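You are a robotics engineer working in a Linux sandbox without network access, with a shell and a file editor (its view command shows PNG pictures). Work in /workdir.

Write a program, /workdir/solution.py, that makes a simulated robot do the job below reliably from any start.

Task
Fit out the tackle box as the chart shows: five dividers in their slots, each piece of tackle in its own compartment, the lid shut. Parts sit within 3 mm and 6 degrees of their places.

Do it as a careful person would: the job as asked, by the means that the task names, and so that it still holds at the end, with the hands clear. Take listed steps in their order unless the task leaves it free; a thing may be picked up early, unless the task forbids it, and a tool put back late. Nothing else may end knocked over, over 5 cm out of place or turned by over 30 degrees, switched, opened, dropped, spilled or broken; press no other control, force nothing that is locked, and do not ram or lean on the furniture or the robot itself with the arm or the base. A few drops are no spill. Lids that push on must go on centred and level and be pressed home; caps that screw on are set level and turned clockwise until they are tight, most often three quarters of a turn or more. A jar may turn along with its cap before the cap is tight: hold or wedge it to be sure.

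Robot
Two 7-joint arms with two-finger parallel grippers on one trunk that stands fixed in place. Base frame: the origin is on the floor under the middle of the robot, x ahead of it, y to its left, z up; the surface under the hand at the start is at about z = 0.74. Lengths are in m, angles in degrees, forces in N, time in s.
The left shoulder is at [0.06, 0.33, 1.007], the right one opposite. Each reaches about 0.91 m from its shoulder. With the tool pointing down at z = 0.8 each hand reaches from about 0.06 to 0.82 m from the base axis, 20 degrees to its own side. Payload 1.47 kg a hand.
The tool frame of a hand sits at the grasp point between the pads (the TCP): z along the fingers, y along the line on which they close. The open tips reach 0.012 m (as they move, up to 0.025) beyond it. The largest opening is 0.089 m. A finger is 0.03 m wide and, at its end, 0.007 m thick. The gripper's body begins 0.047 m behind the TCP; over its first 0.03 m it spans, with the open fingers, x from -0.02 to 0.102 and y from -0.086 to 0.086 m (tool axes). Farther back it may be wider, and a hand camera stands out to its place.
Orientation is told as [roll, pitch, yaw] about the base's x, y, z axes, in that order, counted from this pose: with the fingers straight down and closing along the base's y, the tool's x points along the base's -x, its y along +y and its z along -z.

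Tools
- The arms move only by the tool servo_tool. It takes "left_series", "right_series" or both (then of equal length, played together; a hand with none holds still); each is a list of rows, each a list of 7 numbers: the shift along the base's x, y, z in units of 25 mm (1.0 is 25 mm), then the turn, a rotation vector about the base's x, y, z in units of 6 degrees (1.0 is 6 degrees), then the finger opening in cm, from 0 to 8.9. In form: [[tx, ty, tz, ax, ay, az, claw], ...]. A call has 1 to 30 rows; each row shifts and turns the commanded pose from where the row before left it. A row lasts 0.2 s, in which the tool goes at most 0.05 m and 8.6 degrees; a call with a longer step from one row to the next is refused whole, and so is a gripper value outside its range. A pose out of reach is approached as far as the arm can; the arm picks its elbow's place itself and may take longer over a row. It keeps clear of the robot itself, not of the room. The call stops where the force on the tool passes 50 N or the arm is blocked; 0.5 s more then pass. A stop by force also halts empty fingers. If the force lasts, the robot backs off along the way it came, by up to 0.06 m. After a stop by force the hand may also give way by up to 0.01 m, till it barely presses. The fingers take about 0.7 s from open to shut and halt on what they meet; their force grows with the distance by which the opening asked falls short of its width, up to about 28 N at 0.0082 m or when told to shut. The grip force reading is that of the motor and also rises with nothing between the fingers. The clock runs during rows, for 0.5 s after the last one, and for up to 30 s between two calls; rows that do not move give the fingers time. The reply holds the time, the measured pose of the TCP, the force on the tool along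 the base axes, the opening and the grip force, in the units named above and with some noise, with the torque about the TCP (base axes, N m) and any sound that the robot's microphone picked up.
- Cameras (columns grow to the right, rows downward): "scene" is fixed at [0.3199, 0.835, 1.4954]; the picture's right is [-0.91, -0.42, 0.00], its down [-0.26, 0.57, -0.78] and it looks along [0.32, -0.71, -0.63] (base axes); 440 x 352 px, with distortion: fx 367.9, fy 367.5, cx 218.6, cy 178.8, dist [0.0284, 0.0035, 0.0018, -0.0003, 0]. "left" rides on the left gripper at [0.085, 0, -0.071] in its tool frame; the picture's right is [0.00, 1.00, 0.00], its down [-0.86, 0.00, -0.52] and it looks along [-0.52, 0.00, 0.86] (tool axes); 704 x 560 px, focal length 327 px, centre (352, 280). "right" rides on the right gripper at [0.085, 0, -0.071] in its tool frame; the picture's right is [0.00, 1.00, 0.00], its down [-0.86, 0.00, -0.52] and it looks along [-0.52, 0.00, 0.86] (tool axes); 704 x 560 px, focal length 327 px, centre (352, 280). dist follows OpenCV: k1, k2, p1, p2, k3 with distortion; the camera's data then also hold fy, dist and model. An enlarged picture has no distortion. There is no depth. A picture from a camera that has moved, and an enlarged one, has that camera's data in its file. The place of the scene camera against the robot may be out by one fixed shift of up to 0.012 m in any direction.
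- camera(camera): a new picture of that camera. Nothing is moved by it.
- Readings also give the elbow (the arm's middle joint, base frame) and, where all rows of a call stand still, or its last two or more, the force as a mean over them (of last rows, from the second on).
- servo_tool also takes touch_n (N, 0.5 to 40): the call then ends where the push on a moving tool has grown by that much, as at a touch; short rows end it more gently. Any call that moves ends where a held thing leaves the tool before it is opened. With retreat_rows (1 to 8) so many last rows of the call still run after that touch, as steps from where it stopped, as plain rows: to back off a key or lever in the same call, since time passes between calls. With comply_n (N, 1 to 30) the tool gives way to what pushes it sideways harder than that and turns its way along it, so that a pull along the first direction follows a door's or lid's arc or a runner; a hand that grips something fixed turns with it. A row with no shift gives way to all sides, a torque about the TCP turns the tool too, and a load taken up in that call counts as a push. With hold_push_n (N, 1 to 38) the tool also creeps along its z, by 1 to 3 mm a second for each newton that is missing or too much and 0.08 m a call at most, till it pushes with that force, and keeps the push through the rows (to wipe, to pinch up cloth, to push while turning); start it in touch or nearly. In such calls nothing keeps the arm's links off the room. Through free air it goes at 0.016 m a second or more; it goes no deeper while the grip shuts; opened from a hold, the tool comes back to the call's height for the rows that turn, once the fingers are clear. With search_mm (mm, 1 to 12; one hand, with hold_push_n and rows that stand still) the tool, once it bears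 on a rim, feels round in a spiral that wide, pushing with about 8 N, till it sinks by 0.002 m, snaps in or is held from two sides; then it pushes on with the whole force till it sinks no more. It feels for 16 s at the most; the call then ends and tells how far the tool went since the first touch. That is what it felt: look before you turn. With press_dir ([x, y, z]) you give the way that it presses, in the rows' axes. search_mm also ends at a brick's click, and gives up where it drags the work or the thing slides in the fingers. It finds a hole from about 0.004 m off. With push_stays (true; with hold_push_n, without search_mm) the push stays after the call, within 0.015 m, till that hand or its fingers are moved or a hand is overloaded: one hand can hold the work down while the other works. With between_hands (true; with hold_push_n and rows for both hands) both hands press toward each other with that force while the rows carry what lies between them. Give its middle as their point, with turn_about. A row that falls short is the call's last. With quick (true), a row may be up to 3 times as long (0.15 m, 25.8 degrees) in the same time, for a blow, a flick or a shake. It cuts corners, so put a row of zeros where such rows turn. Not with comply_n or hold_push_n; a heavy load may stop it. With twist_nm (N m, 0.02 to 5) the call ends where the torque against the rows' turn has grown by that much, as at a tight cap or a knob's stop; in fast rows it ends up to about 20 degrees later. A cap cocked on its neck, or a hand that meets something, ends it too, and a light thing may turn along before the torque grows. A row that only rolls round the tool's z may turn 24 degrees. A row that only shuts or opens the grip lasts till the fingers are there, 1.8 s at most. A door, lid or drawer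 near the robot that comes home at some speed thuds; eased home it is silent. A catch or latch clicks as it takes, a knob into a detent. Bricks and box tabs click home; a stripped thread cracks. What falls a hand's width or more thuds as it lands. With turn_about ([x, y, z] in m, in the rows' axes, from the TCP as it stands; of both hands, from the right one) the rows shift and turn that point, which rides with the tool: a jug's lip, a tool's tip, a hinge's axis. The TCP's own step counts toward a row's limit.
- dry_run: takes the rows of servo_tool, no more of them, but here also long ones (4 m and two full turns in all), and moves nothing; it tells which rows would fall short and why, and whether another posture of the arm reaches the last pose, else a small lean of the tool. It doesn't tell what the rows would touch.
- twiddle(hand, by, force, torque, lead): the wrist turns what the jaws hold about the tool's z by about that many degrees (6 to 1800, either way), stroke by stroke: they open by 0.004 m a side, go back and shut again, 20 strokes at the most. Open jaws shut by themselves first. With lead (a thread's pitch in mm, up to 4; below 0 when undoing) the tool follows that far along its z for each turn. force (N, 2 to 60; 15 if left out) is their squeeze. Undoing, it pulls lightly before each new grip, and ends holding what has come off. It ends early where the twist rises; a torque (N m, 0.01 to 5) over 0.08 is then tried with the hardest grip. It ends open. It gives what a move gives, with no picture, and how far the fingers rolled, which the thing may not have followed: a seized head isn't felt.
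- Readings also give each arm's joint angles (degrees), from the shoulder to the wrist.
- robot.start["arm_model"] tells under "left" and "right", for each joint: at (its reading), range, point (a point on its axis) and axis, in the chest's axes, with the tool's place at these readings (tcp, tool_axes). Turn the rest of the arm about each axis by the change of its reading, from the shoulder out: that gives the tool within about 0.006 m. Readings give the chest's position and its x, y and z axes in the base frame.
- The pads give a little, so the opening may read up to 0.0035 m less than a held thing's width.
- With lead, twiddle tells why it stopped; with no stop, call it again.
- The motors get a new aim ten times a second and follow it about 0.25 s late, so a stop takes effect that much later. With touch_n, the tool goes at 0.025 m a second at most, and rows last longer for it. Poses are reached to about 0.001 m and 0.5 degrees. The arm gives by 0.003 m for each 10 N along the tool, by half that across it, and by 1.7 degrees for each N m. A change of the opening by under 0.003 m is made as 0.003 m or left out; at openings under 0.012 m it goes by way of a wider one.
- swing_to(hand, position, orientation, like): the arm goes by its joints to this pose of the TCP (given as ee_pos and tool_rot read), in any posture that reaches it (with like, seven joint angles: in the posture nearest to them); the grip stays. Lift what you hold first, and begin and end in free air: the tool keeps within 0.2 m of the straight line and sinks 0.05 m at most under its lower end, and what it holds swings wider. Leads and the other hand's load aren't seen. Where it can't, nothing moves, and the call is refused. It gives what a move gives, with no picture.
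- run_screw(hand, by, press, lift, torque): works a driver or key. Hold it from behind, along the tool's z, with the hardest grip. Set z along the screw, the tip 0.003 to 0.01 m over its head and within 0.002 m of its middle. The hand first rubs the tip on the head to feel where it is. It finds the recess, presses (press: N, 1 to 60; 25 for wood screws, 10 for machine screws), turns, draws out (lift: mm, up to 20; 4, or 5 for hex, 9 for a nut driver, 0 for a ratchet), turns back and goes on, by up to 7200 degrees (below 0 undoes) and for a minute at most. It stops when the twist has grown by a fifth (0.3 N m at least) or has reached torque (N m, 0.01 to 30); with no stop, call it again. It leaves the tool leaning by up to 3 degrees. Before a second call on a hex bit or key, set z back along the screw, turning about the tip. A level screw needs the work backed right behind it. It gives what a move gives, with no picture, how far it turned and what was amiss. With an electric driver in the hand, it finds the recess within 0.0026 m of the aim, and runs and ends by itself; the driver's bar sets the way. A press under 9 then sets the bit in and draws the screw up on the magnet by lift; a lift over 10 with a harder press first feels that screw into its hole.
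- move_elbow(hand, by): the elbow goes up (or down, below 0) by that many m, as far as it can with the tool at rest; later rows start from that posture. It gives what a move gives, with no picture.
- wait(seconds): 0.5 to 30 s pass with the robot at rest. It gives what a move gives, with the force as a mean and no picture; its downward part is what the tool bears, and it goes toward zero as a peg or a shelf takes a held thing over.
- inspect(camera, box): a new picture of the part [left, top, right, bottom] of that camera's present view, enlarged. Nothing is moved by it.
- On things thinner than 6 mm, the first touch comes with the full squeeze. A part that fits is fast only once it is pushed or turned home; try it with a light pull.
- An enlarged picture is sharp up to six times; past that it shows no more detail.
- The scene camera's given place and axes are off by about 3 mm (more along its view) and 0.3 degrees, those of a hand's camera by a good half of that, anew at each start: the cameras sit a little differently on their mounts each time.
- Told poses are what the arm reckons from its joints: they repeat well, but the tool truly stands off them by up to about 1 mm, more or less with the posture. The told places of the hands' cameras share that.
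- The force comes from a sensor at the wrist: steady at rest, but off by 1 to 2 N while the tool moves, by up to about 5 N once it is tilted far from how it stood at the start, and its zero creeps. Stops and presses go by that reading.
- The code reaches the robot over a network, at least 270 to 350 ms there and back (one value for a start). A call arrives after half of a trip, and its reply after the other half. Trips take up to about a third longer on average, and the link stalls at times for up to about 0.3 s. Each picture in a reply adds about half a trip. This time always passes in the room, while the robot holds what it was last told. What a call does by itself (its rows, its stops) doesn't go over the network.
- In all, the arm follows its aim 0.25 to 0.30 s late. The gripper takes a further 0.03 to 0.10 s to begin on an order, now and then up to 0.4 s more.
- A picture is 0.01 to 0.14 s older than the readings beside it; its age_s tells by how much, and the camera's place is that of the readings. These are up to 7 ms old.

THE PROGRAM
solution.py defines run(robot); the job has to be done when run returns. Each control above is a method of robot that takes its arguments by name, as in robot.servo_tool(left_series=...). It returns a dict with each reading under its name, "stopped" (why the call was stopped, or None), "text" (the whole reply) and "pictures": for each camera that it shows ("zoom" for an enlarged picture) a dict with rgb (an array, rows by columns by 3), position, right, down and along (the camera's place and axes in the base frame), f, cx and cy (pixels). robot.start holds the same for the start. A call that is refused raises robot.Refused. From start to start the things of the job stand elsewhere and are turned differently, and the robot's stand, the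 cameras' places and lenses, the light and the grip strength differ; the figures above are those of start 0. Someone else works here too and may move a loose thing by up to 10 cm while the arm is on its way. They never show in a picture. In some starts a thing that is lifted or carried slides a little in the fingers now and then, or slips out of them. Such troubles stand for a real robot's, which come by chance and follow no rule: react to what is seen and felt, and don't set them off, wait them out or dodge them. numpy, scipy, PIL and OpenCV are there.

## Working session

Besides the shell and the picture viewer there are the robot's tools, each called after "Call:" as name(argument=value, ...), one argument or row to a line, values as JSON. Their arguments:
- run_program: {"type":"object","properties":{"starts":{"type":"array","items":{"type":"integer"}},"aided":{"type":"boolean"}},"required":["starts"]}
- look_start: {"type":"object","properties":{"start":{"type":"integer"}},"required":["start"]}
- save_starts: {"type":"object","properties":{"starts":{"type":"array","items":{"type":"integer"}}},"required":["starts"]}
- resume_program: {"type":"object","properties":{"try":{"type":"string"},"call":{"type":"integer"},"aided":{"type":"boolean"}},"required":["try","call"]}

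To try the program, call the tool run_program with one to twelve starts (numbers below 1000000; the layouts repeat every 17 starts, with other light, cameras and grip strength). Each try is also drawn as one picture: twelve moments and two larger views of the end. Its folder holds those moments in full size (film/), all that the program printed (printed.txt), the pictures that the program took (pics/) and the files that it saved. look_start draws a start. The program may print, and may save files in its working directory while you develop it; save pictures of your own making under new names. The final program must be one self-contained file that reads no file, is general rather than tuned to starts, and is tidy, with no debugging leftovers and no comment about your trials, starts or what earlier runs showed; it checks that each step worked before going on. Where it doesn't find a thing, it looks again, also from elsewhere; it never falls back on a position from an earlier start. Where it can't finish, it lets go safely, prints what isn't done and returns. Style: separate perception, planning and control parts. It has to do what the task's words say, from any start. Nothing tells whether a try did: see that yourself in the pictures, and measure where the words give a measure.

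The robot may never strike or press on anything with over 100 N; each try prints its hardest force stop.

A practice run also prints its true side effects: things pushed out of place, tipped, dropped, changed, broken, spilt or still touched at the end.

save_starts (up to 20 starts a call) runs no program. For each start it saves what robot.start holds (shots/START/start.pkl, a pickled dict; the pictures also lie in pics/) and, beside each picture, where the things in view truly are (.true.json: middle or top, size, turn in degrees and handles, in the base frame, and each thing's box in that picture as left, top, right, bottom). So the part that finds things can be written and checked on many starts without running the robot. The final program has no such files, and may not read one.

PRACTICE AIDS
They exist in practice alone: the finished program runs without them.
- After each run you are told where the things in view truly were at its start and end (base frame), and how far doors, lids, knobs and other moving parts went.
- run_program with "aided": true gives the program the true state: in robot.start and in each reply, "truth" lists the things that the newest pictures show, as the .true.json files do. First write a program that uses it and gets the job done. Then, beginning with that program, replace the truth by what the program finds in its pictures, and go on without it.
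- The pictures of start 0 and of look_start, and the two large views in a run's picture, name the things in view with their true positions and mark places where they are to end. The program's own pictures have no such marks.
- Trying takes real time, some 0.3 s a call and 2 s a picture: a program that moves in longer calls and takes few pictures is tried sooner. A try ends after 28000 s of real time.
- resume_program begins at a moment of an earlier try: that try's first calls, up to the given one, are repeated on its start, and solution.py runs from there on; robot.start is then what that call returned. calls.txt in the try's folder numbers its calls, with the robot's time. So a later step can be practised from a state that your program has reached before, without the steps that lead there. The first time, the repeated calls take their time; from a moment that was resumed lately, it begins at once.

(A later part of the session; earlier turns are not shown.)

```bash
cd /workdir; wc -l src/*.py; cat src/n_scout.py
```

```text
   126 src/a_head.py
   298 src/b_models.py
    86 src/c_view.py
   145 src/d_box.py
   433 src/e_things.py
   127 src/f_chart.py
   109 src/j_plan.py
   459 src/k_scene.py
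   150 src/l_moves.py
   213 src/m_control.py
   287 src/n_scout.py
   199 src/p_handle.py
   197 src/q_job.py
  2829 total

class Scout:
    """Moves the cameras about and keeps the scene up to date with what they show."""

    def __init__(self, mover):
        self.mover, self.rig, self.scene = mover, mover.rig, mover.scene
        self.offset = Pose()

    def views_from(self, hand, poses):
        """A view from each of the poses that the hand gets to."""
        for pose in poses:
            try:
                self.mover.travel(hand, hand.reach.within(pose), WIDE_OPEN)
            except Setback:
                continue
            yield hand.look()

    def close_views(self, hand, where, apart_from=None):
        """Views from near by of the point that where() gives, each from another side than the one before."""
        scene, taken = self.scene, []
        while True:
            point, obstacles = where(), scene.obstacles(apart_from)
            options = [(view[0] + abs(wrap(yaw - hand.wound_yaw)) / 60 + 3 * (yaw in taken), yaw, view[1])
                       for yaw in range(0, 360, 45) if not taken or abs(wrap(yaw - taken[-1])) > 80
                       for view in [close_view(hand.reach, point, yaw, obstacles)] if view]
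            options.sort(key=lambda option: option[0])
            taken.append(options[self.mover.travel_to_any(hand, [option[2] for option in options], WIDE_OPEN)][1])
            yield self.check_box(hand)[0] if scene.is_over_box(point, 0.06) else hand.look()

    def hands_for(self, point):
        """The hands, the one that is better placed for a point first."""
        return sorted(self.rig.hands, key=lambda hand: np.linalg.norm(point - hand.reach.shoulder)
                      + 0.4 * min(np.linalg.norm(point - hand.pose.p), 0.4))

    # ---- Box and chart

    def balance_colours(self):
        for hand in self.rig.hands:
            self.mover.park(hand)
            hand.white = white_point(hand.picture())

    def find_box(self):
        for hand in self.rig.hands:
            self.mover.park(hand.other)
            places = ((0.45, 0.06), (0.35, 0.0), (0.55, 0.1), (0.45, 0.3))
            for view in self.views_from(hand, (tool_pose([x, y * hand.sign, 1.05]) for x, y in places)):
                box = find_box(view)
                if box is not None:
                    self.scene.move_box(box)
                    return
        raise Setback("the box wasn't found")

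    def calibrate(self, hand):
        """Learns how the hand's camera sits on its mount, from views of the box at several turns of the wrist."""
        self.mover.park(hand.other)
        for height in (0.17, 0.2, 0.15):
            over = self.scene.box.apply([-0.04, 0.04 * hand.sign, height])
            poses = [tool_pose(over, yaw * hand.sign, pitch) for yaw, pitch in ((0, 0), (60, 10), (130, 0))]
            views = list(self.views_from(hand, poses))
            boxes = [follow_box(view, self.scene.box) for view in views]
            if len(views) == len(poses) and all(box is not None and box.apart(boxes[0])[0] < 0.015 for box in boxes):
                error, box = calibrate_mount(views, boxes)
                if rims_agree(views, box):
                    hand.mount_error = error
                    self.scene.move_box(box)
                    return
            self.scene.move_box(next((box for box in boxes[::-1] if box is not None), self.scene.box))
        raise Setback(f"the {hand.side} camera couldn't be set against the box")

    def chart_views(self, hand):
        """Views toward the back of the table; one that shows a drawing is followed by one aimed right at it."""
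        x, y = self.scene.box.p[:2]
        poses = (tool_pose([max(x - back, 0.38), y + aside * hand.sign, 1.02], yaw * hand.sign, pitch)
                 for back, aside, yaw, pitch in ((0.1, 0.29, 5, -49), (0.15, 0.36, -8, -42), (0.05, 0.24, 18, -54),
                                                 (0.1, 0.29, 40, -45), (0.15, 0.1, -10, -45)))
        for view in self.views_from(hand, poses):
            yield view
            aims = [view.camera.p + view.rays(corners.mean(0)) for corners in drawing_corners(view)]
            yield from self.views_from(hand, (camera_pose(view.camera.p, aim, 16.0) for aim in aims[:1]))

    def read_chart(self):
        charts = (read_chart(view) for hand in self.rig.hands for view in self.chart_views(hand))
        self.scene.chart = next(filter(None, charts), None)
        if self.scene.chart is None:
            raise Setback("the chart couldn't be read")

    def check_box(self, hand):
        """Takes the box's pose from a view of this hand, as it stands; gives the view and that pose, if it shows."""
        view = hand.look()
        box = follow_box(view, self.scene.box)
        if box is not None:
            self.scene.move_box(box)
        return view, box

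    def watch(self, hand, point=None, zoom=1.0):
        """Views of the box, or of a point over it, from a hand and from its partner, in terms of the first one's arm.

        The arms reckon their places slightly differently; the box, which both cameras see, ties them together.
        """
        far_view, far_box = self.check_box(hand.other)
        view, box = self.check_box(hand)
        if box is None and far_box is None:
            raise Setback("the box is out of sight")
        if box is not None and far_box is not None and box.apart(far_box)[0] < 0.008:
            offset = box @ far_box.inverse()
            self.offset = offset if hand is self.rig.left else offset.inverse()
        offset = self.offset if hand is self.rig.left else self.offset.inverse()
        if box is None:
            self.scene.move_box(offset @ far_box)
        if point is not None:
            far_view = hand.other.look(point, zoom)
        far_view.camera = offset @ far_view.camera
        return [far_view, view]

    def views_of_box(self, place):
        """Two close views of a place, given in the box's frame, taken while the box stood still."""
        scene = self.scene
        for hand in self.hands_for(scene.box.apply(place)):
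            views, box = [], scene.box
            try:
                for view in islice(self.close_views(hand, lambda: scene.box.apply(place)), 4):
                    views, box = [*(views if scene.box.apart(box)[0] < 0.005 else []), view], scene.box
                    if len(views) == 2:
                        return views
            except Setback:
                continue
        raise Setback("the box couldn't be looked into")

    def check_slot(self, slot, views=None):
        """Notes whether a divider sits in a slot, from the views if they show it, else from close ones."""
        scene = self.scene
        scene.seated.discard(slot)
        if (views and is_seated(views, divider_seat(scene.box, *slot), scene.screens())
                or is_seated(self.views_of_box([lane_x(slot[0]), slot_y(slot[1]), 0.0]),
                             divider_seat(scene.box, *slot), scene.screens())):
            scene.seated.add(slot)
            scene.things = [thing for thing in scene.things if not scene.is_seated(thing)]

    def review_box(self):
        """Goes over all that should be in the box, and looks closer at whatever isn't plainly there."""
        scene = self.scene
        views, box = self.views_of_box([0, 0, 0.02]), scene.box
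        doubted = [thing for thing in scene.things if scene.is_over_box(thing.pose.p)
                   and not sight_in_place(views, thing, scene.screens(thing))]
        for slot in scene.chart.slots:
            self.check_slot(slot, views if scene.box.apart(box)[0] < 0.004 else None)
        for thing in doubted:
            if thing in scene.things:
                self.inspect(thing)

    def look_at_lid(self):
        for hand in self.rig.hands:
            self.mover.post(hand, (60, 72, 50, 85, 90, 75))
        views = [self.check_box(hand)[0] for hand in self.rig.hands]
        angle = lid_angle(views, self.scene.box)
        if angle is None:
            raise Setback("the lid's tab isn't in sight")
        self.scene.lid = angle

    # ---- Loose things

    def survey(self, hand, kinds, wide=False):
        """Looks over the hand's side of the table for things of these kinds, and for the boards."""
        scene, turn_out = self.scene, 25 * hand.sign
        places = [(0.36, 0.14, 0), (0.36, 0.40, 0), (0.6, 0.40, 0), (0.58, 0.2, 0), (0.62, 0.28, -15)]
        if wide:
            places = [(0.3, 0.02, 0), (0.5, 0.0, 0), (0.6, 0.12, -20), (0.45, 0.28, 0), (0.66, 0.42, -15),
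                      (0.45, 0.55, 0), (0.28, 0.3, 10)]
            turn_out = 60 * hand.sign
        views = list(self.views_from(hand, (tool_pose([x, y * hand.sign, 1.0], turn_out * (1 - abs(pitch) / 20), pitch)
                                            for x, y, pitch in places)))
        if not views:
            raise Setback(f"the {hand.side} hand couldn't look over the table")
        scene.board = find_board(views, BOARD, scene.board, scene.screens())
        scene.move_rack(find_board(views, RACK, scene.rack, scene.screens()))
        scene.bare[hand.side] = bare_table(views)
        for kind in kinds:
            self.note_things(views, kind)

    def note_things(self, views, kind):
        """Brings the loose things of a kind up to date with the views."""
        scene = self.scene
        found = [replace(thing, views=()) for thing in search_thing(views, kind, scene.screens())]
        if kind is DIVIDER and scene.rack:
            racked = [sight_racked(views, scene.rack, place, scene.screens()) for place in rack_places(scene.rack)]
            found = [replace(thing, views=thing.views[-1:]) for thing in racked] + found
        found = [thing for thing in found if thing.match > 0.55 and not scene.is_seated(thing)
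                 and not any(is_part_of(thing, other) for other in scene.things)]
        known = [thing for thing in scene.things_of(kind) if not is_gone(views, thing, scene.screens())]
        count = DIVIDER_COUNT - len(scene.seated) if kind is DIVIDER else 1
        scene.things = [thing for thing in scene.things if thing.kind is not kind] + distinct(found + known)[:count]

    def find(self, kind):
        """A close sighting of the next thing of a kind, looked for over ever more of the table and in the box."""
        scene = self.scene
        hands = self.rig.hands if kind is DIVIDER else self.rig.hands[::-1]
        if scene.stale:
            self.survey(hands[0], [kind] if kind is DIVIDER else [one for one in TACKLE if not scene.is_packed(one)])
            scene.stale = False
        searches = [partial(self.survey, hand, [kind], wide) for wide in (False, True) for hand in hands]
        searches.insert(1, lambda: self.note_things(self.views_of_box([0, 0, 0.02]), kind))
        while searches or scene.things_of(kind):
            thing = min(scene.things_of(kind), key=lambda one: (one.match > 0, one.pose.apart(scene.box)[0]),
                        default=None)
            if thing is None:
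                searches.pop(0)()
            elif thing.views or self.inspect(thing):
                return thing
        raise Lost(f"the {kind.name} wasn't found")

    def inspect(self, thing):
        """Sights a thing closely from two sides, and tells whether it did; else forgets the thing."""
        for hand in self.hands_for(thing.pose.p):
            try:
                if self.sight_closely(hand, thing):
                    return True
                break
            except Setback:
                continue
        self.scene.things.remove(thing)
        return False

    def sight_closely(self, hand, thing):
        scene, views, box = self.scene, [], self.scene.box
        for view in islice(self.close_views(hand, lambda: thing.pose.p, thing), 4):
            views, box = [*(views[-1:] if scene.box.apart(box)[0] < 0.005 else []), view], scene.box
            seen = sight_again(views, thing, scene.things, scene.screens(thing))
            if seen is None and len(views) > 1:
                views = views[-1:]
                seen = sight_again(views, thing, scene.things, scene.screens(thing))
            if seen is None:
                continue
            shift = seen.pose.apart(thing.pose)[0]
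            scene.stale |= thing.match > 0 and shift > 0.025
            if len(views) > 1 and shift < 0.04:
                thing.adopt(self.come_to_rest(views, seen, scene.screens(thing)))
                return True
            thing.pose = seen.pose
        return False

    def follow_boards(self, views):
        scene = self.scene
        scene.board = follow_board(views, BOARD, scene.board, scene.screens())
        scene.move_rack(follow_board(views, RACK, scene.rack, scene.screens()))

    def come_to_rest(self, views, seen, screens):
        """A sighting, refined by what the thing stands in or lies on."""
        scene = self.scene
        self.follow_boards(views)
        for place in rack_places(scene.rack) if seen.kind is DIVIDER and scene.rack else ():
            if place.apart(seen.pose)[0] < 0.018:
                racked = sight_racked(views, scene.rack, place, scene.screens())
                if racked.match > seen.match - 0.12:
                    return racked
        if seen.kind is SPOOL:  # Its outline is much the same at any tilt.
            lying = max((fit_lying(views, SPOOL, rest, screens) for rest in scene.spool_rests(seen.pose.p)),
                        key=lambda one: one.match - np.arccos(min(abs(one.pose.R[:, 2] @ seen.pose.R[:, 2]), 1)) / 5)
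            if lying.match > seen.match - 0.06:
                return lying
        return settle(views, seen, scene.levels(seen), screens)

    def confirm(self, hand, thing):
        """Refines a sighting by a view from where the hand stands; tells whether the thing is still just there."""
        scene, expected = self.scene, thing.pose
        view = self.check_box(hand)[0] if scene.is_over_box(expected.p) else hand.look()
        if scene.is_racked(thing):
            self.follow_boards([view])
            shows = sight_racked([view], scene.rack, thing.pose, scene.screens()).match > 0.45
        else:
            shows = sight_in_place([view], thing, scene.screens(thing))
            if shows:
                unmoved = shows.pose.apart(expected)[0] < 0.0035
                views = [earlier for earlier in thing.views[-2:] if unmoved and earlier.side == hand.side]
                thing.adopt(fit_lying([*views, view], thing.kind, thing.pose, scene.screens(thing)))
        if not shows:
            thing.views = ()
        return bool(shows) and thing.pose.apart(expected)[0] < 0.012

    def in_hand(self, hand):
        """Measures the box, and how the load sits between the fingers; tells whether the load showed clearly."""
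        load, tool = hand.load, hand.pose
        views = self.watch(hand, (tool @ load.pose).p, 3.0 if load.kind is DIVIDER else 2.0)
        seen = sight_held(views, load.kind, tool @ load.pose, tool.R, self.scene.screens())
        held = tool.inverse() @ seen.pose
        hand.load = Load(load.kind, held, hand.gap) if load.kind is DIVIDER else load.slid(held, hand.gap)
        return seen.match > 0.5
```

```bash
cd /workdir; cat src/q_job.py
```

```text
# ======================================================================================================================
# The job
# ======================================================================================================================

FACE_ON, ASLANT = (90, 75, 60), (60, 72, 50, 85)


class Job:
    """The steps of the task in their order, each tried again after a setback."""

    def __init__(self, robot):
        self.rig = Rig(robot)
        self.scene = Scene()
        self.mover = Mover(self.rig, self.scene)
        self.scout = Scout(self.mover)
        self.handler = Handler(self.scout)
        self.tried = Counter()

    def attempt(self, step, *arguments):
        """What a step gives, or None after a setback."""
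        try:
            return step(*arguments)
        except (Setback, ValueError, cv2.error) as setback:
            print(f"Setback: {setback}.")
            self.tried["search"] += isinstance(setback, Lost)
            return None

    def persist(self, step, *arguments, tries=14):
        """Repeats a step until it tells that its aim is met."""
        self.handler.failed.clear()
        self.tried.clear()
        for _ in range(tries):
            if self.attempt(step, *arguments):
                return True
            self.free_hands()
            if self.tried["search"]:
                break
        return False

    def free_hands(self):
        """Sets down whatever the hands still hold, and notes where a lost thing should be looked for."""
        for hand in self.rig.hands:
            if hand.load is not None and hand.holds(hand.load.width):
                rests = table_rests(self.scene, hand.load.kind, hand.pose @ hand.load.pose)
                self.attempt(self.handler.put_on_table, hand, rests)
            if hand.load is not None and hand.holds(hand.load.width):
                self.attempt(self.handler.put_down_here, hand)
            if hand.load is not None:
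                self.scene.things.append(Sighting(hand.load.kind, (hand.pose @ hand.load.pose).at_height(BOARD_Z)))
                hand.load = None

    def get_ready(self):
        self.scout.balance_colours()
        self.scout.find_box()
        self.scout.calibrate(self.rig.left)
        self.scout.read_chart()
        self.scout.survey(self.rig.left, [DIVIDER])
        self.scout.calibrate(self.rig.right)
        self.scout.survey(self.rig.right, TACKLE)
        return True

    def place(self, thing, rests_in):
        """Brings a thing to one of its rests in the box and gives the hand that did it; None if there's no way."""
        bearings = FACE_ON if thing.kind is DIVIDER else ASLANT
        self.handler.draw_box_near()
        plan = self.handler.choose(thing, rests_in(self.scene.box), bearings)
        if plan is None:
            return None
        hand, grasp, release = plan
        self.handler.pick(hand, thing, grasp)
        self.tried["entry"] += 1
        self.handler.bring_to_box(hand, release, bearings)
        self.handler.put_in_box(hand, rests_in, release)
        return hand

    def set_out(self, thing):
        """Moves a thing to where it lies better for the hands; tells whether there was a way."""
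        plans = (self.handler.choose(thing, table_rests(self.scene, thing.kind, thing.pose, thing, righting))
                 for righting in (True, False))
        plan = next(filter(None, plans), None)
        if plan is None:
            return False
        hand, grasp, release = plan
        self.tried["set out"] += 1
        self.handler.pick(hand, thing, grasp)
        self.handler.put_on_table(hand, [release.rest])
        return True

    def draw_free(self, thing):
        """Draws a thing that can't be gripped where it lies a little way into the open."""
        for hand in self.scout.hands_for(thing.pose.p):
            if self.handler.drag(hand, thing, list(open_places(hand.reach, thing, self.scene))):
                return
        self.handler.failed.clear()
        thing.views = ()
        raise Setback(f"no way to take the {thing.kind.name} was found")

    def tidy(self, thing, cell):
        """Improves how a thing lies in its compartment; tells whether anything was done."""
        kind, box = thing.kind, self.scene.box
        self.tried["tidying"] += 1
        if self.tried["tidying"] > 2 or kind is SINKER:
            return False
        if not faces_right(thing, box, cell) and self.place(thing, lambda now: compartment_rests(now, cell, kind)):
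            return True
        neat = neat_pose(thing, box, cell)
        shift, angle = neat.apart(thing.pose)
        return (shift > 0.005 or angle > 6) and any(self.handler.drag(hand, thing, [(0.0, neat)])
                                                    for hand in self.scout.hands_for(neat.p))

    def fit_divider(self, slot):
        """Takes a divider one step toward a slot; tells whether one sits there."""
        scene = self.scene
        if self.tried.pop("entry", 0):
            self.scout.check_slot(slot)
        if slot in scene.seated:
            return True
        thing = self.scout.find(DIVIDER)
        if scene.is_over_box(thing.pose.p):
            self.scout.check_slot(slot, thing.views)
            if slot in scene.seated:
                return True
        hand = self.place(thing, lambda box: slot_rests(box, *slot))
        if hand:
            hand.grip(WIDE_OPEN)
            self.scout.check_slot(slot, self.scout.watch(hand, divider_seat(scene.box, *slot).p, 3.0))
            del self.tried["entry"]
        elif not self.set_out(thing):
            self.draw_free(thing)
        return slot in scene.seated

    def pack(self, kind, if_easy):
        """Takes a piece of tackle one step toward its compartment; if_easy leaves it where that needs a detour."""
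        scene, cell = self.scene, self.scene.chart.compartments[kind]
        thing = self.scout.find(kind)
        if scene.is_packed(kind):
            return not self.tidy(thing, cell)
        if self.place(thing, lambda box: compartment_rests(box, cell, kind)):
            return False
        if if_easy and not scene.is_over_box(thing.pose.p):
            return True
        if not (self.tried["set out"] < 4 and self.set_out(thing)
                or self.place(thing, lambda box: compartment_rests(box, cell, kind, rough=True))):
            self.draw_free(thing)
        return False

    def review(self):
        self.scout.review_box()
        return True

    def shut(self):
        self.scout.look_at_lid()
        if self.scene.lid > 2:
            self.handler.draw_box_near()
            self.handler.shut_lid()
            self.scout.look_at_lid()
        return self.scene.lid <= 2

    def do(self):
        scene = self.scene
        if not self.persist(self.get_ready, tries=3):
            return
        for _ in range(2):
            for slot in sorted(scene.chart.slots, key=lambda slot: -slot[1]):
                self.persist(self.fit_divider, slot)
            for if_easy, kind in product((True, False), TACKLE):
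                if not scene.is_packed(kind):
                    self.persist(self.pack, kind, if_easy)
            self.persist(self.review, tries=2)
            if not self.missing():
                self.persist(self.shut, tries=5)
                return

    def missing(self):
        """What isn't in its place in the box."""
        scene = self.scene
        if scene.chart is None:
            return ["the dividers", "the tackle"]
        return ([f"the divider in lane {lane + 1}, slot {slot}" for lane, slot in scene.chart.slots
                 if (lane, slot) not in scene.seated]
                + [f"the {kind.name}" for kind in TACKLE if not scene.is_packed(kind)])

    def finish(self):
        self.free_hands()
        for hand in self.rig.hands:
            self.attempt(self.mover.park, hand)
        undone = self.missing() + (["the lid"] if self.scene.lid > 2 else [])
        print(f"Not done: {'; '.join(undone)}." if undone else "The tackle box is fitted out and shut.")


def run(robot):
    job = Job(robot)
    try:
        job.do()
    finally:
        job.finish()
```

```bash
cd /workdir; cat src/e_things.py
```

```text
# ---- Loose things ----------------------------------------------------------------------------------------------------

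@dataclass(eq=False)
class Sighting:
    """Where a thing was seen, and how well its outline there matches the views (0 to 1; 0 for a mere guess)."""
    kind: Kind
    pose: Pose
    match: float = 0.0
    views: tuple = ()

    def adopt(self, other):
        self.pose, self.match, self.views = other.pose, other.match, other.views

    def distance(self, points):
        local = self.pose.local(points)
        return np.min([(local @ faces[:, :3].T + faces[:, 3]).max(-1) for faces in self.kind.faces], 0)


def outlines(view, kind, pose):
    """The convex outline of each of the thing's parts in the picture."""
    pixels = [view.project(pose.apply(part)) for part in kind.parts]
    return [part[cv2.convexHull(part.astype(np.float32), returnPoints=False)[:, 0]] for part in pixels]


def outline_distance(view, kind, pose, pixels):
    """How far, in mm, the pixels lie outside the thing's outline."""
    distances = []
    for corners in outlines(view, kind, pose):
        normals = (np.roll(corners, -1, 0) - corners) @ [[0, -1], [1, 0]]
        normals /= np.linalg.norm(normals, axis=1, keepdims=True) + 1e-9
        distances.append((pixels @ normals.T - (corners * normals).sum(1)).max(1))
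    return np.min(distances, 0) * 1000 * view.depth(pose.p) / view.focal


def drawn(view, kind, pose, margin=0.0):
    """The mask of the pixels that the thing, grown by a margin, would cover."""
    mask, width = np.zeros(view.val.shape, np.uint8), round(2 * margin * view.focal / max(view.depth(pose.p), 0.03))
    for corners in outlines(view, kind, pose):
        corners = np.round(np.clip(corners, -4000, 4000) * 8).astype(np.int32)
        cv2.fillConvexPoly(mask, corners, 1, shift=3)
        if width > 1:
            cv2.polylines(mask, [corners], True, 1, width, shift=3)
    return mask > 0


def disc(pixels):
    return cv2.getStructuringElement(cv2.MORPH_ELLIPSE, (2 * int(max(pixels, 1)) + 1,) * 2)


def silhouette(view, kind, pose, reach):
    """The mask of what shows of the thing within reach of where it is expected.

    That is its own colour, and whatever is joined to it and unlike the ground round about.
    """
    near = drawn(view, kind, pose, reach)
    own = near & view.own_colour(kind)
    mask = own.copy()
    if kind.mottled and own.any() and not near.all():
        ring, ground = drawn(view, kind, pose, reach + 0.005) & ~near, np.zeros((TINTS, TINTS), np.float32)
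        np.add.at(ground, tuple(view.tint[ring].T), 1)
        common = cv2.GaussianBlur(ground, (0, 0), 1) > 0.002 * ground.sum()
        mask[near] |= ndimage.distance_transform_edt(~common)[tuple(view.tint[near].T)] > 1.5
        mask[near] |= (view.sat[near] < 0.16) & (view.val[near] > 1.3 * np.percentile(view.val[ring], 80))
    size = view.focal / max(view.depth(pose.p), 0.03) / 1000
    mask = cv2.morphologyEx(cv2.medianBlur(mask.astype(np.uint8), 3), cv2.MORPH_CLOSE, disc(size))
    _, labels = cv2.connectedComponents(mask)
    votes = np.bincount(labels[own & drawn(view, kind, pose, reach / 2)], minlength=2)
    votes[0] = 0
    return np.isin(labels, np.flatnonzero(votes > 0.05 * votes.max()))


def border(view, kind, pose, reach, blocks):
    """Up to some 120 pixels on the true border of the thing's silhouette."""
    contours, _ = cv2.findContours(silhouette(view, kind, pose, reach).astype(np.uint8), cv2.RETR_EXTERNAL,
                                   cv2.CHAIN_APPROX_NONE)
    pixels = np.concatenate([np.zeros((0, 1, 2), int), *contours])[:, 0]
    inner = cv2.erode(drawn(view, kind, pose, reach).astype(np.uint8), disc(1))
    pixels = pixels[inner[pixels[:, 1], pixels[:, 0]] > 0][::len(pixels) // 120 + 1].astype(float)
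    return pixels[is_shown(view, kind, pose, pixels, blocks)]


def is_shown(view, kind, pose, pixels, blocks):
    """At which of the pixels nothing stands between the camera and the thing."""
    front = Block(pose, kind.half).grown(0.004).entry(view.camera.p, view.rays(pixels)) + 0.007
    return ~view.hidden(pixels, np.minimum(front, view.depth(pose.p) + min(kind.half[1:].max(), 0.01)), blocks)


def overlap(view, kind, pose, blocks):
    """The shares of the thing's outline that show its colours and its silhouette, and that should show it."""
    model, seen = drawn(view, kind, pose), silhouette(view, kind, pose, 0.008)
    white = np.zeros_like(model)
    if kind.form == "long" and seen.any():  # A dark back looks like shade, a white belly like the floor.
        level = np.median(view.val[seen])
        white = model & (view.sat < 0.16) & (view.val > max(0.9 * level, 0.45))
        seen |= white | (model & (view.val < 0.5 * level))
    if kind.form != "plate":
        seen = ndimage.binary_fill_holes(seen)
    rows, columns = np.nonzero(model | seen)
    stride = len(rows) // 1500 + 1
    shown = is_shown(view, kind, pose, np.column_stack([columns, rows])[::stride].astype(float), blocks)
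    at = rows[::stride][shown], columns[::stride][shown]
    whole = max(model.sum(), *(cv2.contourArea(corners.astype(np.float32)) for corners in outlines(view, kind, pose)))
    own = (model & view.own_colour(kind))[at].sum()
    return np.array([own + min(white[at].sum(), 2 * own), (model & seen)[at].sum(), shown.sum()]) * stride / (whole + 1)


def match(views, kind, pose, blocks=()):
    coloured, common, union = np.sum([overlap(view, kind, pose, blocks) for view in views], 0)
    return float(min(common, coloured / kind.coloured) / (union + 0.08))


def fit_thing(views, kind, guess, slack, blocks=(), reaches=(0.012, 0.004), axes=None):
    """The sighting near a guess whose outline fits the views.

    slack tells how far off the guess may be, in mm along and degrees about the axes (its own if none are given).
    """
    axes = guess.R if axes is None else axes

    def pose(v):
        return guess.turned(axes @ v[3:]).shifted(axes @ v[:3] / 1000)

    def misfit(v):
        off = np.concatenate([outline_distance(view, kind, pose(v), pixels) for view, pixels in zip(views, borders)])
        return np.concatenate([soft * np.arcsinh(off / soft), 2 * v / slack])

    values, views = np.zeros(6), [view for view in views if view.faces(guess.p, kind.half.max())]
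    for reach in reaches:
        borders, soft = [border(view, kind, pose(values), reach, blocks) for view in views], 125 * reach
        if sum(map(len, borders)) < 12:
            return Sighting(kind, guess)
        values = least_squares(lambda v: misfit(v - 100), values + 100, method="lm", diff_step=1e-4, xtol=1e-5,
                               ftol=1e-3, max_nfev=150).x - 100
    return Sighting(kind, pose(values), match(views, kind, pose(values), blocks), tuple(views))


LYING_SLACK = np.array([20, 20, 0.05, 0.1, 0.1, 20])


def slack_of(kind, views):
    """How far off a guess at a thing that lies about may be; one view alone tells little about its height."""
    slack = {"long": [20, 20, 4, 3, 10, 30], "round": [20, 20, 4, 12, 12, 5], "plate": [20, 20, 4, 10, 10, 30],
             "board": [50, 50, 0.1, 0.1, 0.1, 30]}[kind.form]
    return np.array(slack, float) * (1 if len(views) > 1 else np.array([1, 1, 0.1, 0.3, 0.3, 1]))


def postures(kind, middle, yaw):
    """The ways in which a thing may lie whose colour shows round a middle, stretched along a yaw."""
    if kind.form == "long":
        return [level_pose(*middle, yaw + flip) @ Pose(np.array([-kind.mark, 0, 0])) for flip in (0, 180)]
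    if kind.form == "round":
        tilts = [(way, 30 if kind is SPOOL else 90) for way in range(0, 360, 60)]
        tilts += [(way, 90) for way in range(0, 180, 45) if kind is SPOOL]
        return [Pose(middle)] + [Pose(middle, spin(way) @ turn([0, tilt, 0])) for way, tilt in tilts]
    return [level_pose(*middle, yaw), *(Pose(middle, spin(yaw + way) @ turn([90, 0, 0])) for way in (0, 90))]


def colour_patches(view, kind, blocks=()):
    """The middle, on the level at which things lie, and the yaw of each patch of the kind's colour and size."""
    own = cv2.morphologyEx(view.own_colour(kind).astype(np.uint8), cv2.MORPH_OPEN, np.ones((2, 2)))
    _, labels, stats, middles = cv2.connectedComponentsWithStats(cv2.morphologyEx(own, cv2.MORPH_CLOSE, disc(1)))
    level, found = BOARD_Z + 0.004, []
    for index in np.flatnonzero(stats[1:, cv2.CC_STAT_AREA] > 20) + 1:
        middle = view.on_level(middles[index], level)
        depth = view.depth(middle)
        share = stats[index, cv2.CC_STAT_AREA] * (depth / view.focal) ** 2 / (4 * np.prod(np.sort(kind.half)[1:]))
        least = 0.025 if kind.form == "long" else 0.2 * kind.coloured
        if (least < share < 2 and (WORK_AREA[0] < middle[:2]).all() and (middle[:2] < WORK_AREA[1]).all()
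                and not view.hidden(middles[index][None], depth, blocks)[0]):
            points = view.on_level(np.argwhere(labels == index)[:, ::-1], level)
            found.append((points.mean(0), heading(np.linalg.eigh(np.cov(points[:, :2].T))[1][:, 1]), share))
    return [patch[:2] for patch in sorted(found, key=lambda patch: abs(np.log(patch[2] / 0.7)))[:6]]


def label_votes(views, tub):
    """How much more the end of the tub toward its z looks like the one with the white label than the other does."""
    votes = 0.0
    for view, end in product(views, (-1, 1)):
        spots = tub.apply(grid(*[np.linspace(-0.006, 0.006, 5)] * 2, [end * TUB.half[2]]))
        facing = end * tub.R[:, 2] @ unit(view.camera.p - spots[12])
        if facing > 0.15 and not view.hidden(view.project(spots), view.depth(spots)).all():
            votes += end * facing * (view.sample(view.sat < 0.25, spots).mean() - 0.3)
    return votes


def eye_votes(views, kind, pose):
    """How much more the end of a lure toward its x looks like the one with the eye than the other does."""
    votes, (place, across, colour) = 0.0, kind.eye
    for view, end in product(views, (-1, 1)):
        spots = grid(end * place + np.linspace(-0.006, 0.006, 13), np.linspace(-across, across, 11), [0.0])
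        spots = pose.apply(spots) + 0.005 * unit(view.camera.p - pose.p)
        ring = view.colour(*colour) & (view.val > 0.85 * np.median(view.sample(view.val, spots)))
        votes += end * view.sample(ring, spots).mean()
    return votes


def right_way_round(views, thing):
    """The sighting, turned end for end if its marks call for that where its outline doesn't tell."""
    if thing.kind is TUB and label_votes(views, thing.pose) < 0:
        return replace(thing, pose=thing.pose @ Pose(R=turn([180, 0, 0])))
    if thing.kind.eye and eye_votes(views, thing.kind, thing.pose) < -0.02:
        return replace(thing, pose=thing.pose @ Pose(R=spin(180)))
    return thing


def search_thing(views, kind, blocks=()):
    """The sightings, best first, that fit the patches of the kind's colour in the views."""
    sightings = []
    for view in views[::-1]:
        for middle, yaw in colour_patches(view, kind, blocks):
            if any(sighting.match > 0.75 and drawn(view, kind, sighting.pose)[tuple(view.pixel(middle)[::-1])]
                   for sighting in sightings):
                continue
            guesses = postures(kind, middle, yaw)[:1 if kind.form == "round" else None]
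            rough = [fit_thing([view], kind, guess, slack_of(kind, [view]), blocks, (0.012,)) for guess in guesses]
            fits = [fit_thing(views, kind, one.pose, slack_of(kind, views), blocks, (0.02, 0.008, 0.004))
                    for one in rough if one.match > 0.35]
            if fits and kind.form == "round" and fits[0].match > 0.5:
                tilted = [fit_thing(views, kind, guess, slack_of(kind, views), blocks, (0.006, 0.004))
                          for guess in postures(kind, fits[0].pose.p, yaw)[1:]]
                fits += [replace(one, match=one.match - 0.01) for one in tilted]
            sightings += [one for one in fits if kind is not FLOAT or one.pose.local(middle)[0] < kind.mark / 3]
    return sorted((right_way_round(views, sighting) for sighting in sightings), key=lambda sighting: -sighting.match)


def sight_again(views, thing, others, blocks):
    """The best sighting in the views of a thing that is expected at a pose among other things, or None.

    A thing that was just set down most likely lies as it was left.
    """
    kind = thing.kind
    near = [fit_thing(views, kind, thing.pose, slack_of(kind, views), blocks)]
    if kind is DIVIDER:
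        near.append(fit_thing(views, kind, flattened(kind, thing.pose), LYING_SLACK, blocks, (0.012, 0.004), np.eye(3)))
    near = max(near, key=lambda one: one.match)
    trust = 0.15 if thing.match == 0 and kind is not DIVIDER and near.pose.apart(thing.pose)[0] < 0.008 else 0.02
    found = [one for one in search_thing(views, kind, blocks)
             if one.pose.apart(thing.pose)[0] < 0.2 and not any(is_part_of(one, other) for other in others)]
    if kind is DIVIDER and near.match > 0.68:  # Others of its kind may stand near by.
        found = [one for one in found if one.pose.apart(near.pose)[0] < 0.02]
    best = max([near, *found], key=lambda one: one.match + trust * (one is near))
    if best.match + trust * (best is near) < 0.52:
        return None
    return right_way_round(views, best)


def flattened(kind, pose):
    """The pose turned the shortest way to one in which the thing can lie or stand on level ground."""
    if kind.form == "long":
        return level_pose(*pose.p, pose.yaw) @ Pose(R=turn([0, kind.pitch, 0]))
    axes = pose.R.T[2 if kind.form == "round" else 0:]
    return pose.turned(swing(max([*axes, *-axes], key=lambda axis: axis[2]), UP))


def settle(views, thing, levels, blocks):
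    """The sighting refined by knowing that a thing lies on one of the levels, and flat unless it looks otherwise."""
    kind, pose = thing.kind, thing.pose
    flat = flattened(kind, pose)
    if kind.form == "long":
        pose = level_pose(*pose.p, pose.yaw) @ Pose(R=turn([0, np.degrees(np.arcsin(-pose.R[2, 0])), 0]))
    tilt = flat.apart(pose)[1]
    if tilt < 35 and (kind is DIVIDER or len(levels) == 1):
        lying = max((fit_thing(views, kind, kind.resting(flat, level), LYING_SLACK, blocks, (0.007, 0.004), np.eye(3))
                     for level in levels), key=lambda one: one.match)
        if lying.match > thing.match - 0.04:
            return lying
    if tilt < (30 if kind is SINKER else 12 if kind.form == "round" else 4):
        pose = flat
    lowest = pose.apply(kind.points)[:, 2].min()
    level = min(levels, key=lambda z: abs(z + 0.001 - lowest))
    lying, gap = fit_lying(views, kind, kind.resting(pose, level), blocks), abs(level + 0.001 - lowest)
    return lying if gap < 0.0045 or (gap < 0.01 and lying.match > thing.match - 0.08) else thing


def fit_lying(views, kind, pose, blocks):
    """The sighting near a pose whose height and tilt are known."""
    return fit_thing(views, kind, pose, LYING_SLACK, blocks, (0.004,), np.eye(3))


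def edge_scores(view, kind, pose, others, blocks):
    """How well the thing's outline, moved from a pose to each of some others close by, parts light from dark."""
    contours, _ = cv2.findContours(drawn(view, kind, pose).astype(np.uint8), cv2.RETR_LIST, cv2.CHAIN_APPROX_NONE)
    pixels = np.concatenate([np.zeros((0, 1, 2)), *contours])[:, 0]
    normals = (np.roll(pixels, -3, 0) - np.roll(pixels, 3, 0)) @ [[0, 1], [-1, 0]]
    normals *= 0.001 * view.focal / view.depth(pose.p) / (np.linalg.norm(normals, axis=1, keepdims=True) + 1e-9)
    pairs = np.array([pixels - normals, pixels + normals])[:, is_shown(view, kind, pose, pixels, blocks)]
    pairs = pose.local(view.on_level(pairs[:, ::2], pose.p[2]))
    points = np.array([other.apply(pairs) for other in others])
    light, own = view.sample(np.log(view.val + 0.05), points), view.sample(view.own_colour(kind), points)
    return (np.clip(light[:, 0] - light[:, 1], 0, 0.3) + 0.1 * (own[:, 0] - own[:, 1])).sum(1)


def eyelet_scores(view, kind, pose, others, blocks):
    """How well bright spots fit the eyelets at a lure's ends, when it is moved from a pose to each of some others."""
    ends = np.outer([kind.points[:, 0].min() - 0.001, kind.points[:, 0].max() + 0.001], [1, 0, 0])
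    ends = ends[~view.hidden(view.project(pose.apply(ends)), view.depth(pose.apply(ends)) - 0.004, blocks)]
    size, light = 0.0013 * view.focal / view.depth(pose.p), np.log(view.rgb.min(2) + 0.05)
    spots = cv2.GaussianBlur(light, (0, 0), size) - cv2.GaussianBlur(light, (0, 0), 2 * size)
    return 30 * np.clip(view.sample(spots, np.array([other.apply(ends) for other in others])), 0, 0.3).sum(1)


def sharpened(views, thing, blocks):
    """The sighting of a piece of tackle in the box, refined by its edges, as colours bleed over the dark floor."""
    kind, pose, shifts = thing.kind, thing.pose, np.linspace(-0.004, 0.004, 17)
    measures = (edge_scores, eyelet_scores) if kind in LURES else (edge_scores,)
    if kind.form == "round":  # Only its top is lit.
        heights = kind.points @ pose.R[2]
        kind = replace(kind, parts=(kind.points[heights > heights.max() - 0.004],))
    moves = grid(shifts, shifts, [0.0], np.linspace(-5, 5, 11) if kind.form == "long" else [0.0])
    others = [pose.turned(UP * move[3]).shifted(move[:3]) for move in moves]
    scores = sum(measure(view, kind, pose, others, blocks) for measure, view in product(measures, views))
    best = moves[scores >= scores.max() - 0.05 * abs(scores.max())].mean(0)
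    return replace(thing, pose=pose.turned(UP * best[3]).shifted(best[:3]))


def sight_in_place(views, thing, blocks):
    """The sighting of a thing if the views show it about where it was seen before, else None."""
    kind = thing.kind
    now = fit_thing(views, kind, thing.pose, slack_of(kind, views[:1]), blocks, (0.007, 0.004))
    shift, angle = now.pose.apart(thing.pose)
    shows = now.match > (0.2 if kind is DIVIDER else min(0.45, 0.7 * thing.match))
    return now if shows and shift < 0.007 and (angle < 12 or kind.form == "round") else None


def sight_held(views, kind, expected, axes, blocks):
    """The sighting of a thing between fingers that close along the y of the axes, along which it can't slide.

    Tackle is partly hidden or shaded there; it counts as having slid only where the views leave no doubt.
    """
    seen = fit_thing(views, kind, expected, np.array([8, 0.7, 8, 1.5, 10, 1.5]), blocks, (0.012, 0.005, 0.0025), axes)
    unmoved = Sighting(kind, expected, match(views, kind, expected, blocks))
    shift, angle = seen.pose.apart(expected)
    plain = seen.match > unmoved.match + 0.1 and (kind.form == "round" or shift > 0.0065 or angle > 8)
    return seen if seen.match > 0.5 and (plain or kind is DIVIDER) else unmoved


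def is_gone(views, thing, blocks):
    """Whether the views show the place of an earlier sighting without the thing."""
    facing = [view for view in views if view.faces(thing.pose.p, 0.0)]
    coloured, _, shown = sum((overlap(view, thing.kind, thing.pose, blocks) for view in facing), np.zeros(3))
    return thing.match == 0 or (shown > 0.6 and coloured < 0.3 * thing.kind.coloured * shown)


def is_part_of(thing, other):
    """Whether a sighting merely shows a part of another, better seen thing."""
    inside = other.distance(thing.pose.apply(thing.kind.rough_skin)) < 0.003
    return other.kind is not thing.kind and other.match > thing.match - 0.05 and inside.mean() > 0.55


def distinct(things):
    """The sightings without those that repeat an earlier one."""
    return [thing for number, thing in enumerate(things)
            if all(thing.pose.apart(earlier.pose)[0] > 0.025 for earlier in things[:number])]


def sight_racked(views, rack, place, blocks):
    """The sighting of a divider at a place in the rack. It may lean there; the fingers will set it upright."""
    blocks = [*blocks, *rack_blocks(rack)[1:],
              *(Block(other, DIVIDER.half) for other in rack_places(rack) if other.apart(place)[0] > RACK_PITCH / 2)]
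    foot = Pose(np.array([0, 0, 0.004 - DIVIDER.half[2]]))
    guess = max((place @ foot @ Pose(R=turn([lean, 0, 0])) @ foot.inverse() for lean in (0, -10, 10)),
                key=lambda pose: match(views, DIVIDER, pose, blocks))
    seen = fit_thing(views, DIVIDER, guess, np.array([4, 1, 0.05, 3, 0.1, 0.5]), blocks, (0.006, 0.003))
    along, across, _ = place.local((seen.pose @ foot).p)
    return replace(seen, pose=place.shifted(along * place.R[:, 0]), match=seen.match * (abs(across) < 0.0035))


def is_seated(views, seat, blocks):
    """Whether the views show a divider's top edge just where it lies when the divider is right down in a seat."""
    edge, verdicts = seat.apply(grid(np.linspace(-0.018, 0.018, 9), [0.0], [DIVIDER.half[2]])), []
    for view in views:
        across = unit(cross(seat.R[:, 0], view.camera.p - edge[4]))
        across *= np.copysign(1, across[2])
        shown = edge[~view.hidden(view.project(edge), view.depth(edge) - 0.004, blocks)]
        if len(shown) > 4:
            margin = 0.003 + DIVIDER.half[1] * abs(across @ seat.R[:, 1]) + 2 * view.depth(edge[4]) / view.focal
            on = view.sample(view.own_colour(DIVIDER) | view.colour(*SHINING_EDGE), shown - 0.001 * across[2] * across)
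            beyond = view.sample(view.own_colour(DIVIDER), shown + margin * across)
            verdicts.append(on.mean() > 0.5 and beyond.mean() < 0.3)
    return bool(verdicts) and all(verdicts)


def lid_angle(views, box):
    """How far the lid stands open, by where its tab shows; None if it doesn't."""
    tab = grid(np.linspace(-TAB_END + 0.002, -LID_LENGTH - 0.002, 4), np.linspace(-0.017, 0.017, 9), [0.002])
    angles = np.arange(0, 131.0)
    points = np.array([lid_frame(box, angle).apply(tab) for angle in angles])
    shares = [view.sample(view.own_colour(DIVIDER), points).mean(1) for view in views]
    score = np.mean(shares, 0)
    return float(angles[score > score.max() - 0.05].mean()) if score.max() > 0.3 else None


PLAN_CELL = 0.003


def plan_of(views, colour, z, blocks=()):
    """A plan of the level z over the work area: 1 where most of the views that show a place show that colour there."""
    axes = [np.arange(low, high, PLAN_CELL) for low, high in WORK_AREA.T]
    points = np.pad(grid(*axes), ((0, 0), (0, 1)), constant_values=z)
    votes = sum((view.sample(view.colour(*colour), points, 0.5) - 0.5) * (view.depth(points) > 0.05)
                * ~view.hidden(view.project(points), view.depth(points), blocks) for view in views)
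    return (votes > 0.1).reshape(len(axes[0]), -1).astype(np.uint8)


def bare_table(views):
    """A plan that tells how far round each place the views show nothing but the table's top."""
    plan = cv2.morphologyEx(plan_of(views, TABLE_WOOD, TABLE_Z), cv2.MORPH_CLOSE, disc(1))
    return ndimage.distance_transform_edt(np.pad(plan, 1))[1:-1, 1:-1] * PLAN_CELL


def find_board(views, kind, known, blocks):
    """The pose of a board of light wood: the known one, if any, unless the views clearly show another."""
    plan, cell = plan_of(views, LIGHT_WOOD, BOARD_Z, blocks), PLAN_CELL
    plan = cv2.morphologyEx(cv2.morphologyEx(plan, cv2.MORPH_CLOSE, disc(1)), cv2.MORPH_OPEN, disc(3))
    sightings = []
    for contour in cv2.findContours(plan, cv2.RETR_EXTERNAL, cv2.CHAIN_APPROX_NONE)[0]:
        if 0.4 < cv2.contourArea(contour) * cell ** 2 / (4 * kind.half[0] * kind.half[1]) < 1.7:
            middle, _, yaw = cv2.minAreaRect((contour[:, 0, ::-1] * cell + WORK_AREA[0]).astype(np.float32))
            sightings += [fit_thing(views, kind, level_pose(*middle, BOARD_Z - kind.half[2], wrap(yaw + way, 180)),
                                    slack_of(kind, views), blocks, (0.03, 0.012, 0.004)) for way in (0, 90)]
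    best, least = max(sightings, key=lambda sighting: sighting.match, default=None), 0.6
    if best and known is not None and best.pose.apart(known)[0] > 0.01:
        facing = [view for view in views if view.faces(known.p, kind.half.max())]
        least = max(least, match(facing, kind, known, blocks) + 0.1 if facing else 0.0)
    return best.pose if best and best.match > least else known


def follow_board(views, kind, pose, blocks):
    """The pose of a board that was seen before, refined if the views show it there."""
    if pose is None or not any(view.faces(pose.p, 0.0) for view in views):
        return pose
    seen = fit_thing(views, kind, pose, np.array([5, 5, 0.1, 0.1, 0.1, 3]), blocks)
    return seen.pose if seen.match > 0.78 else pose
```

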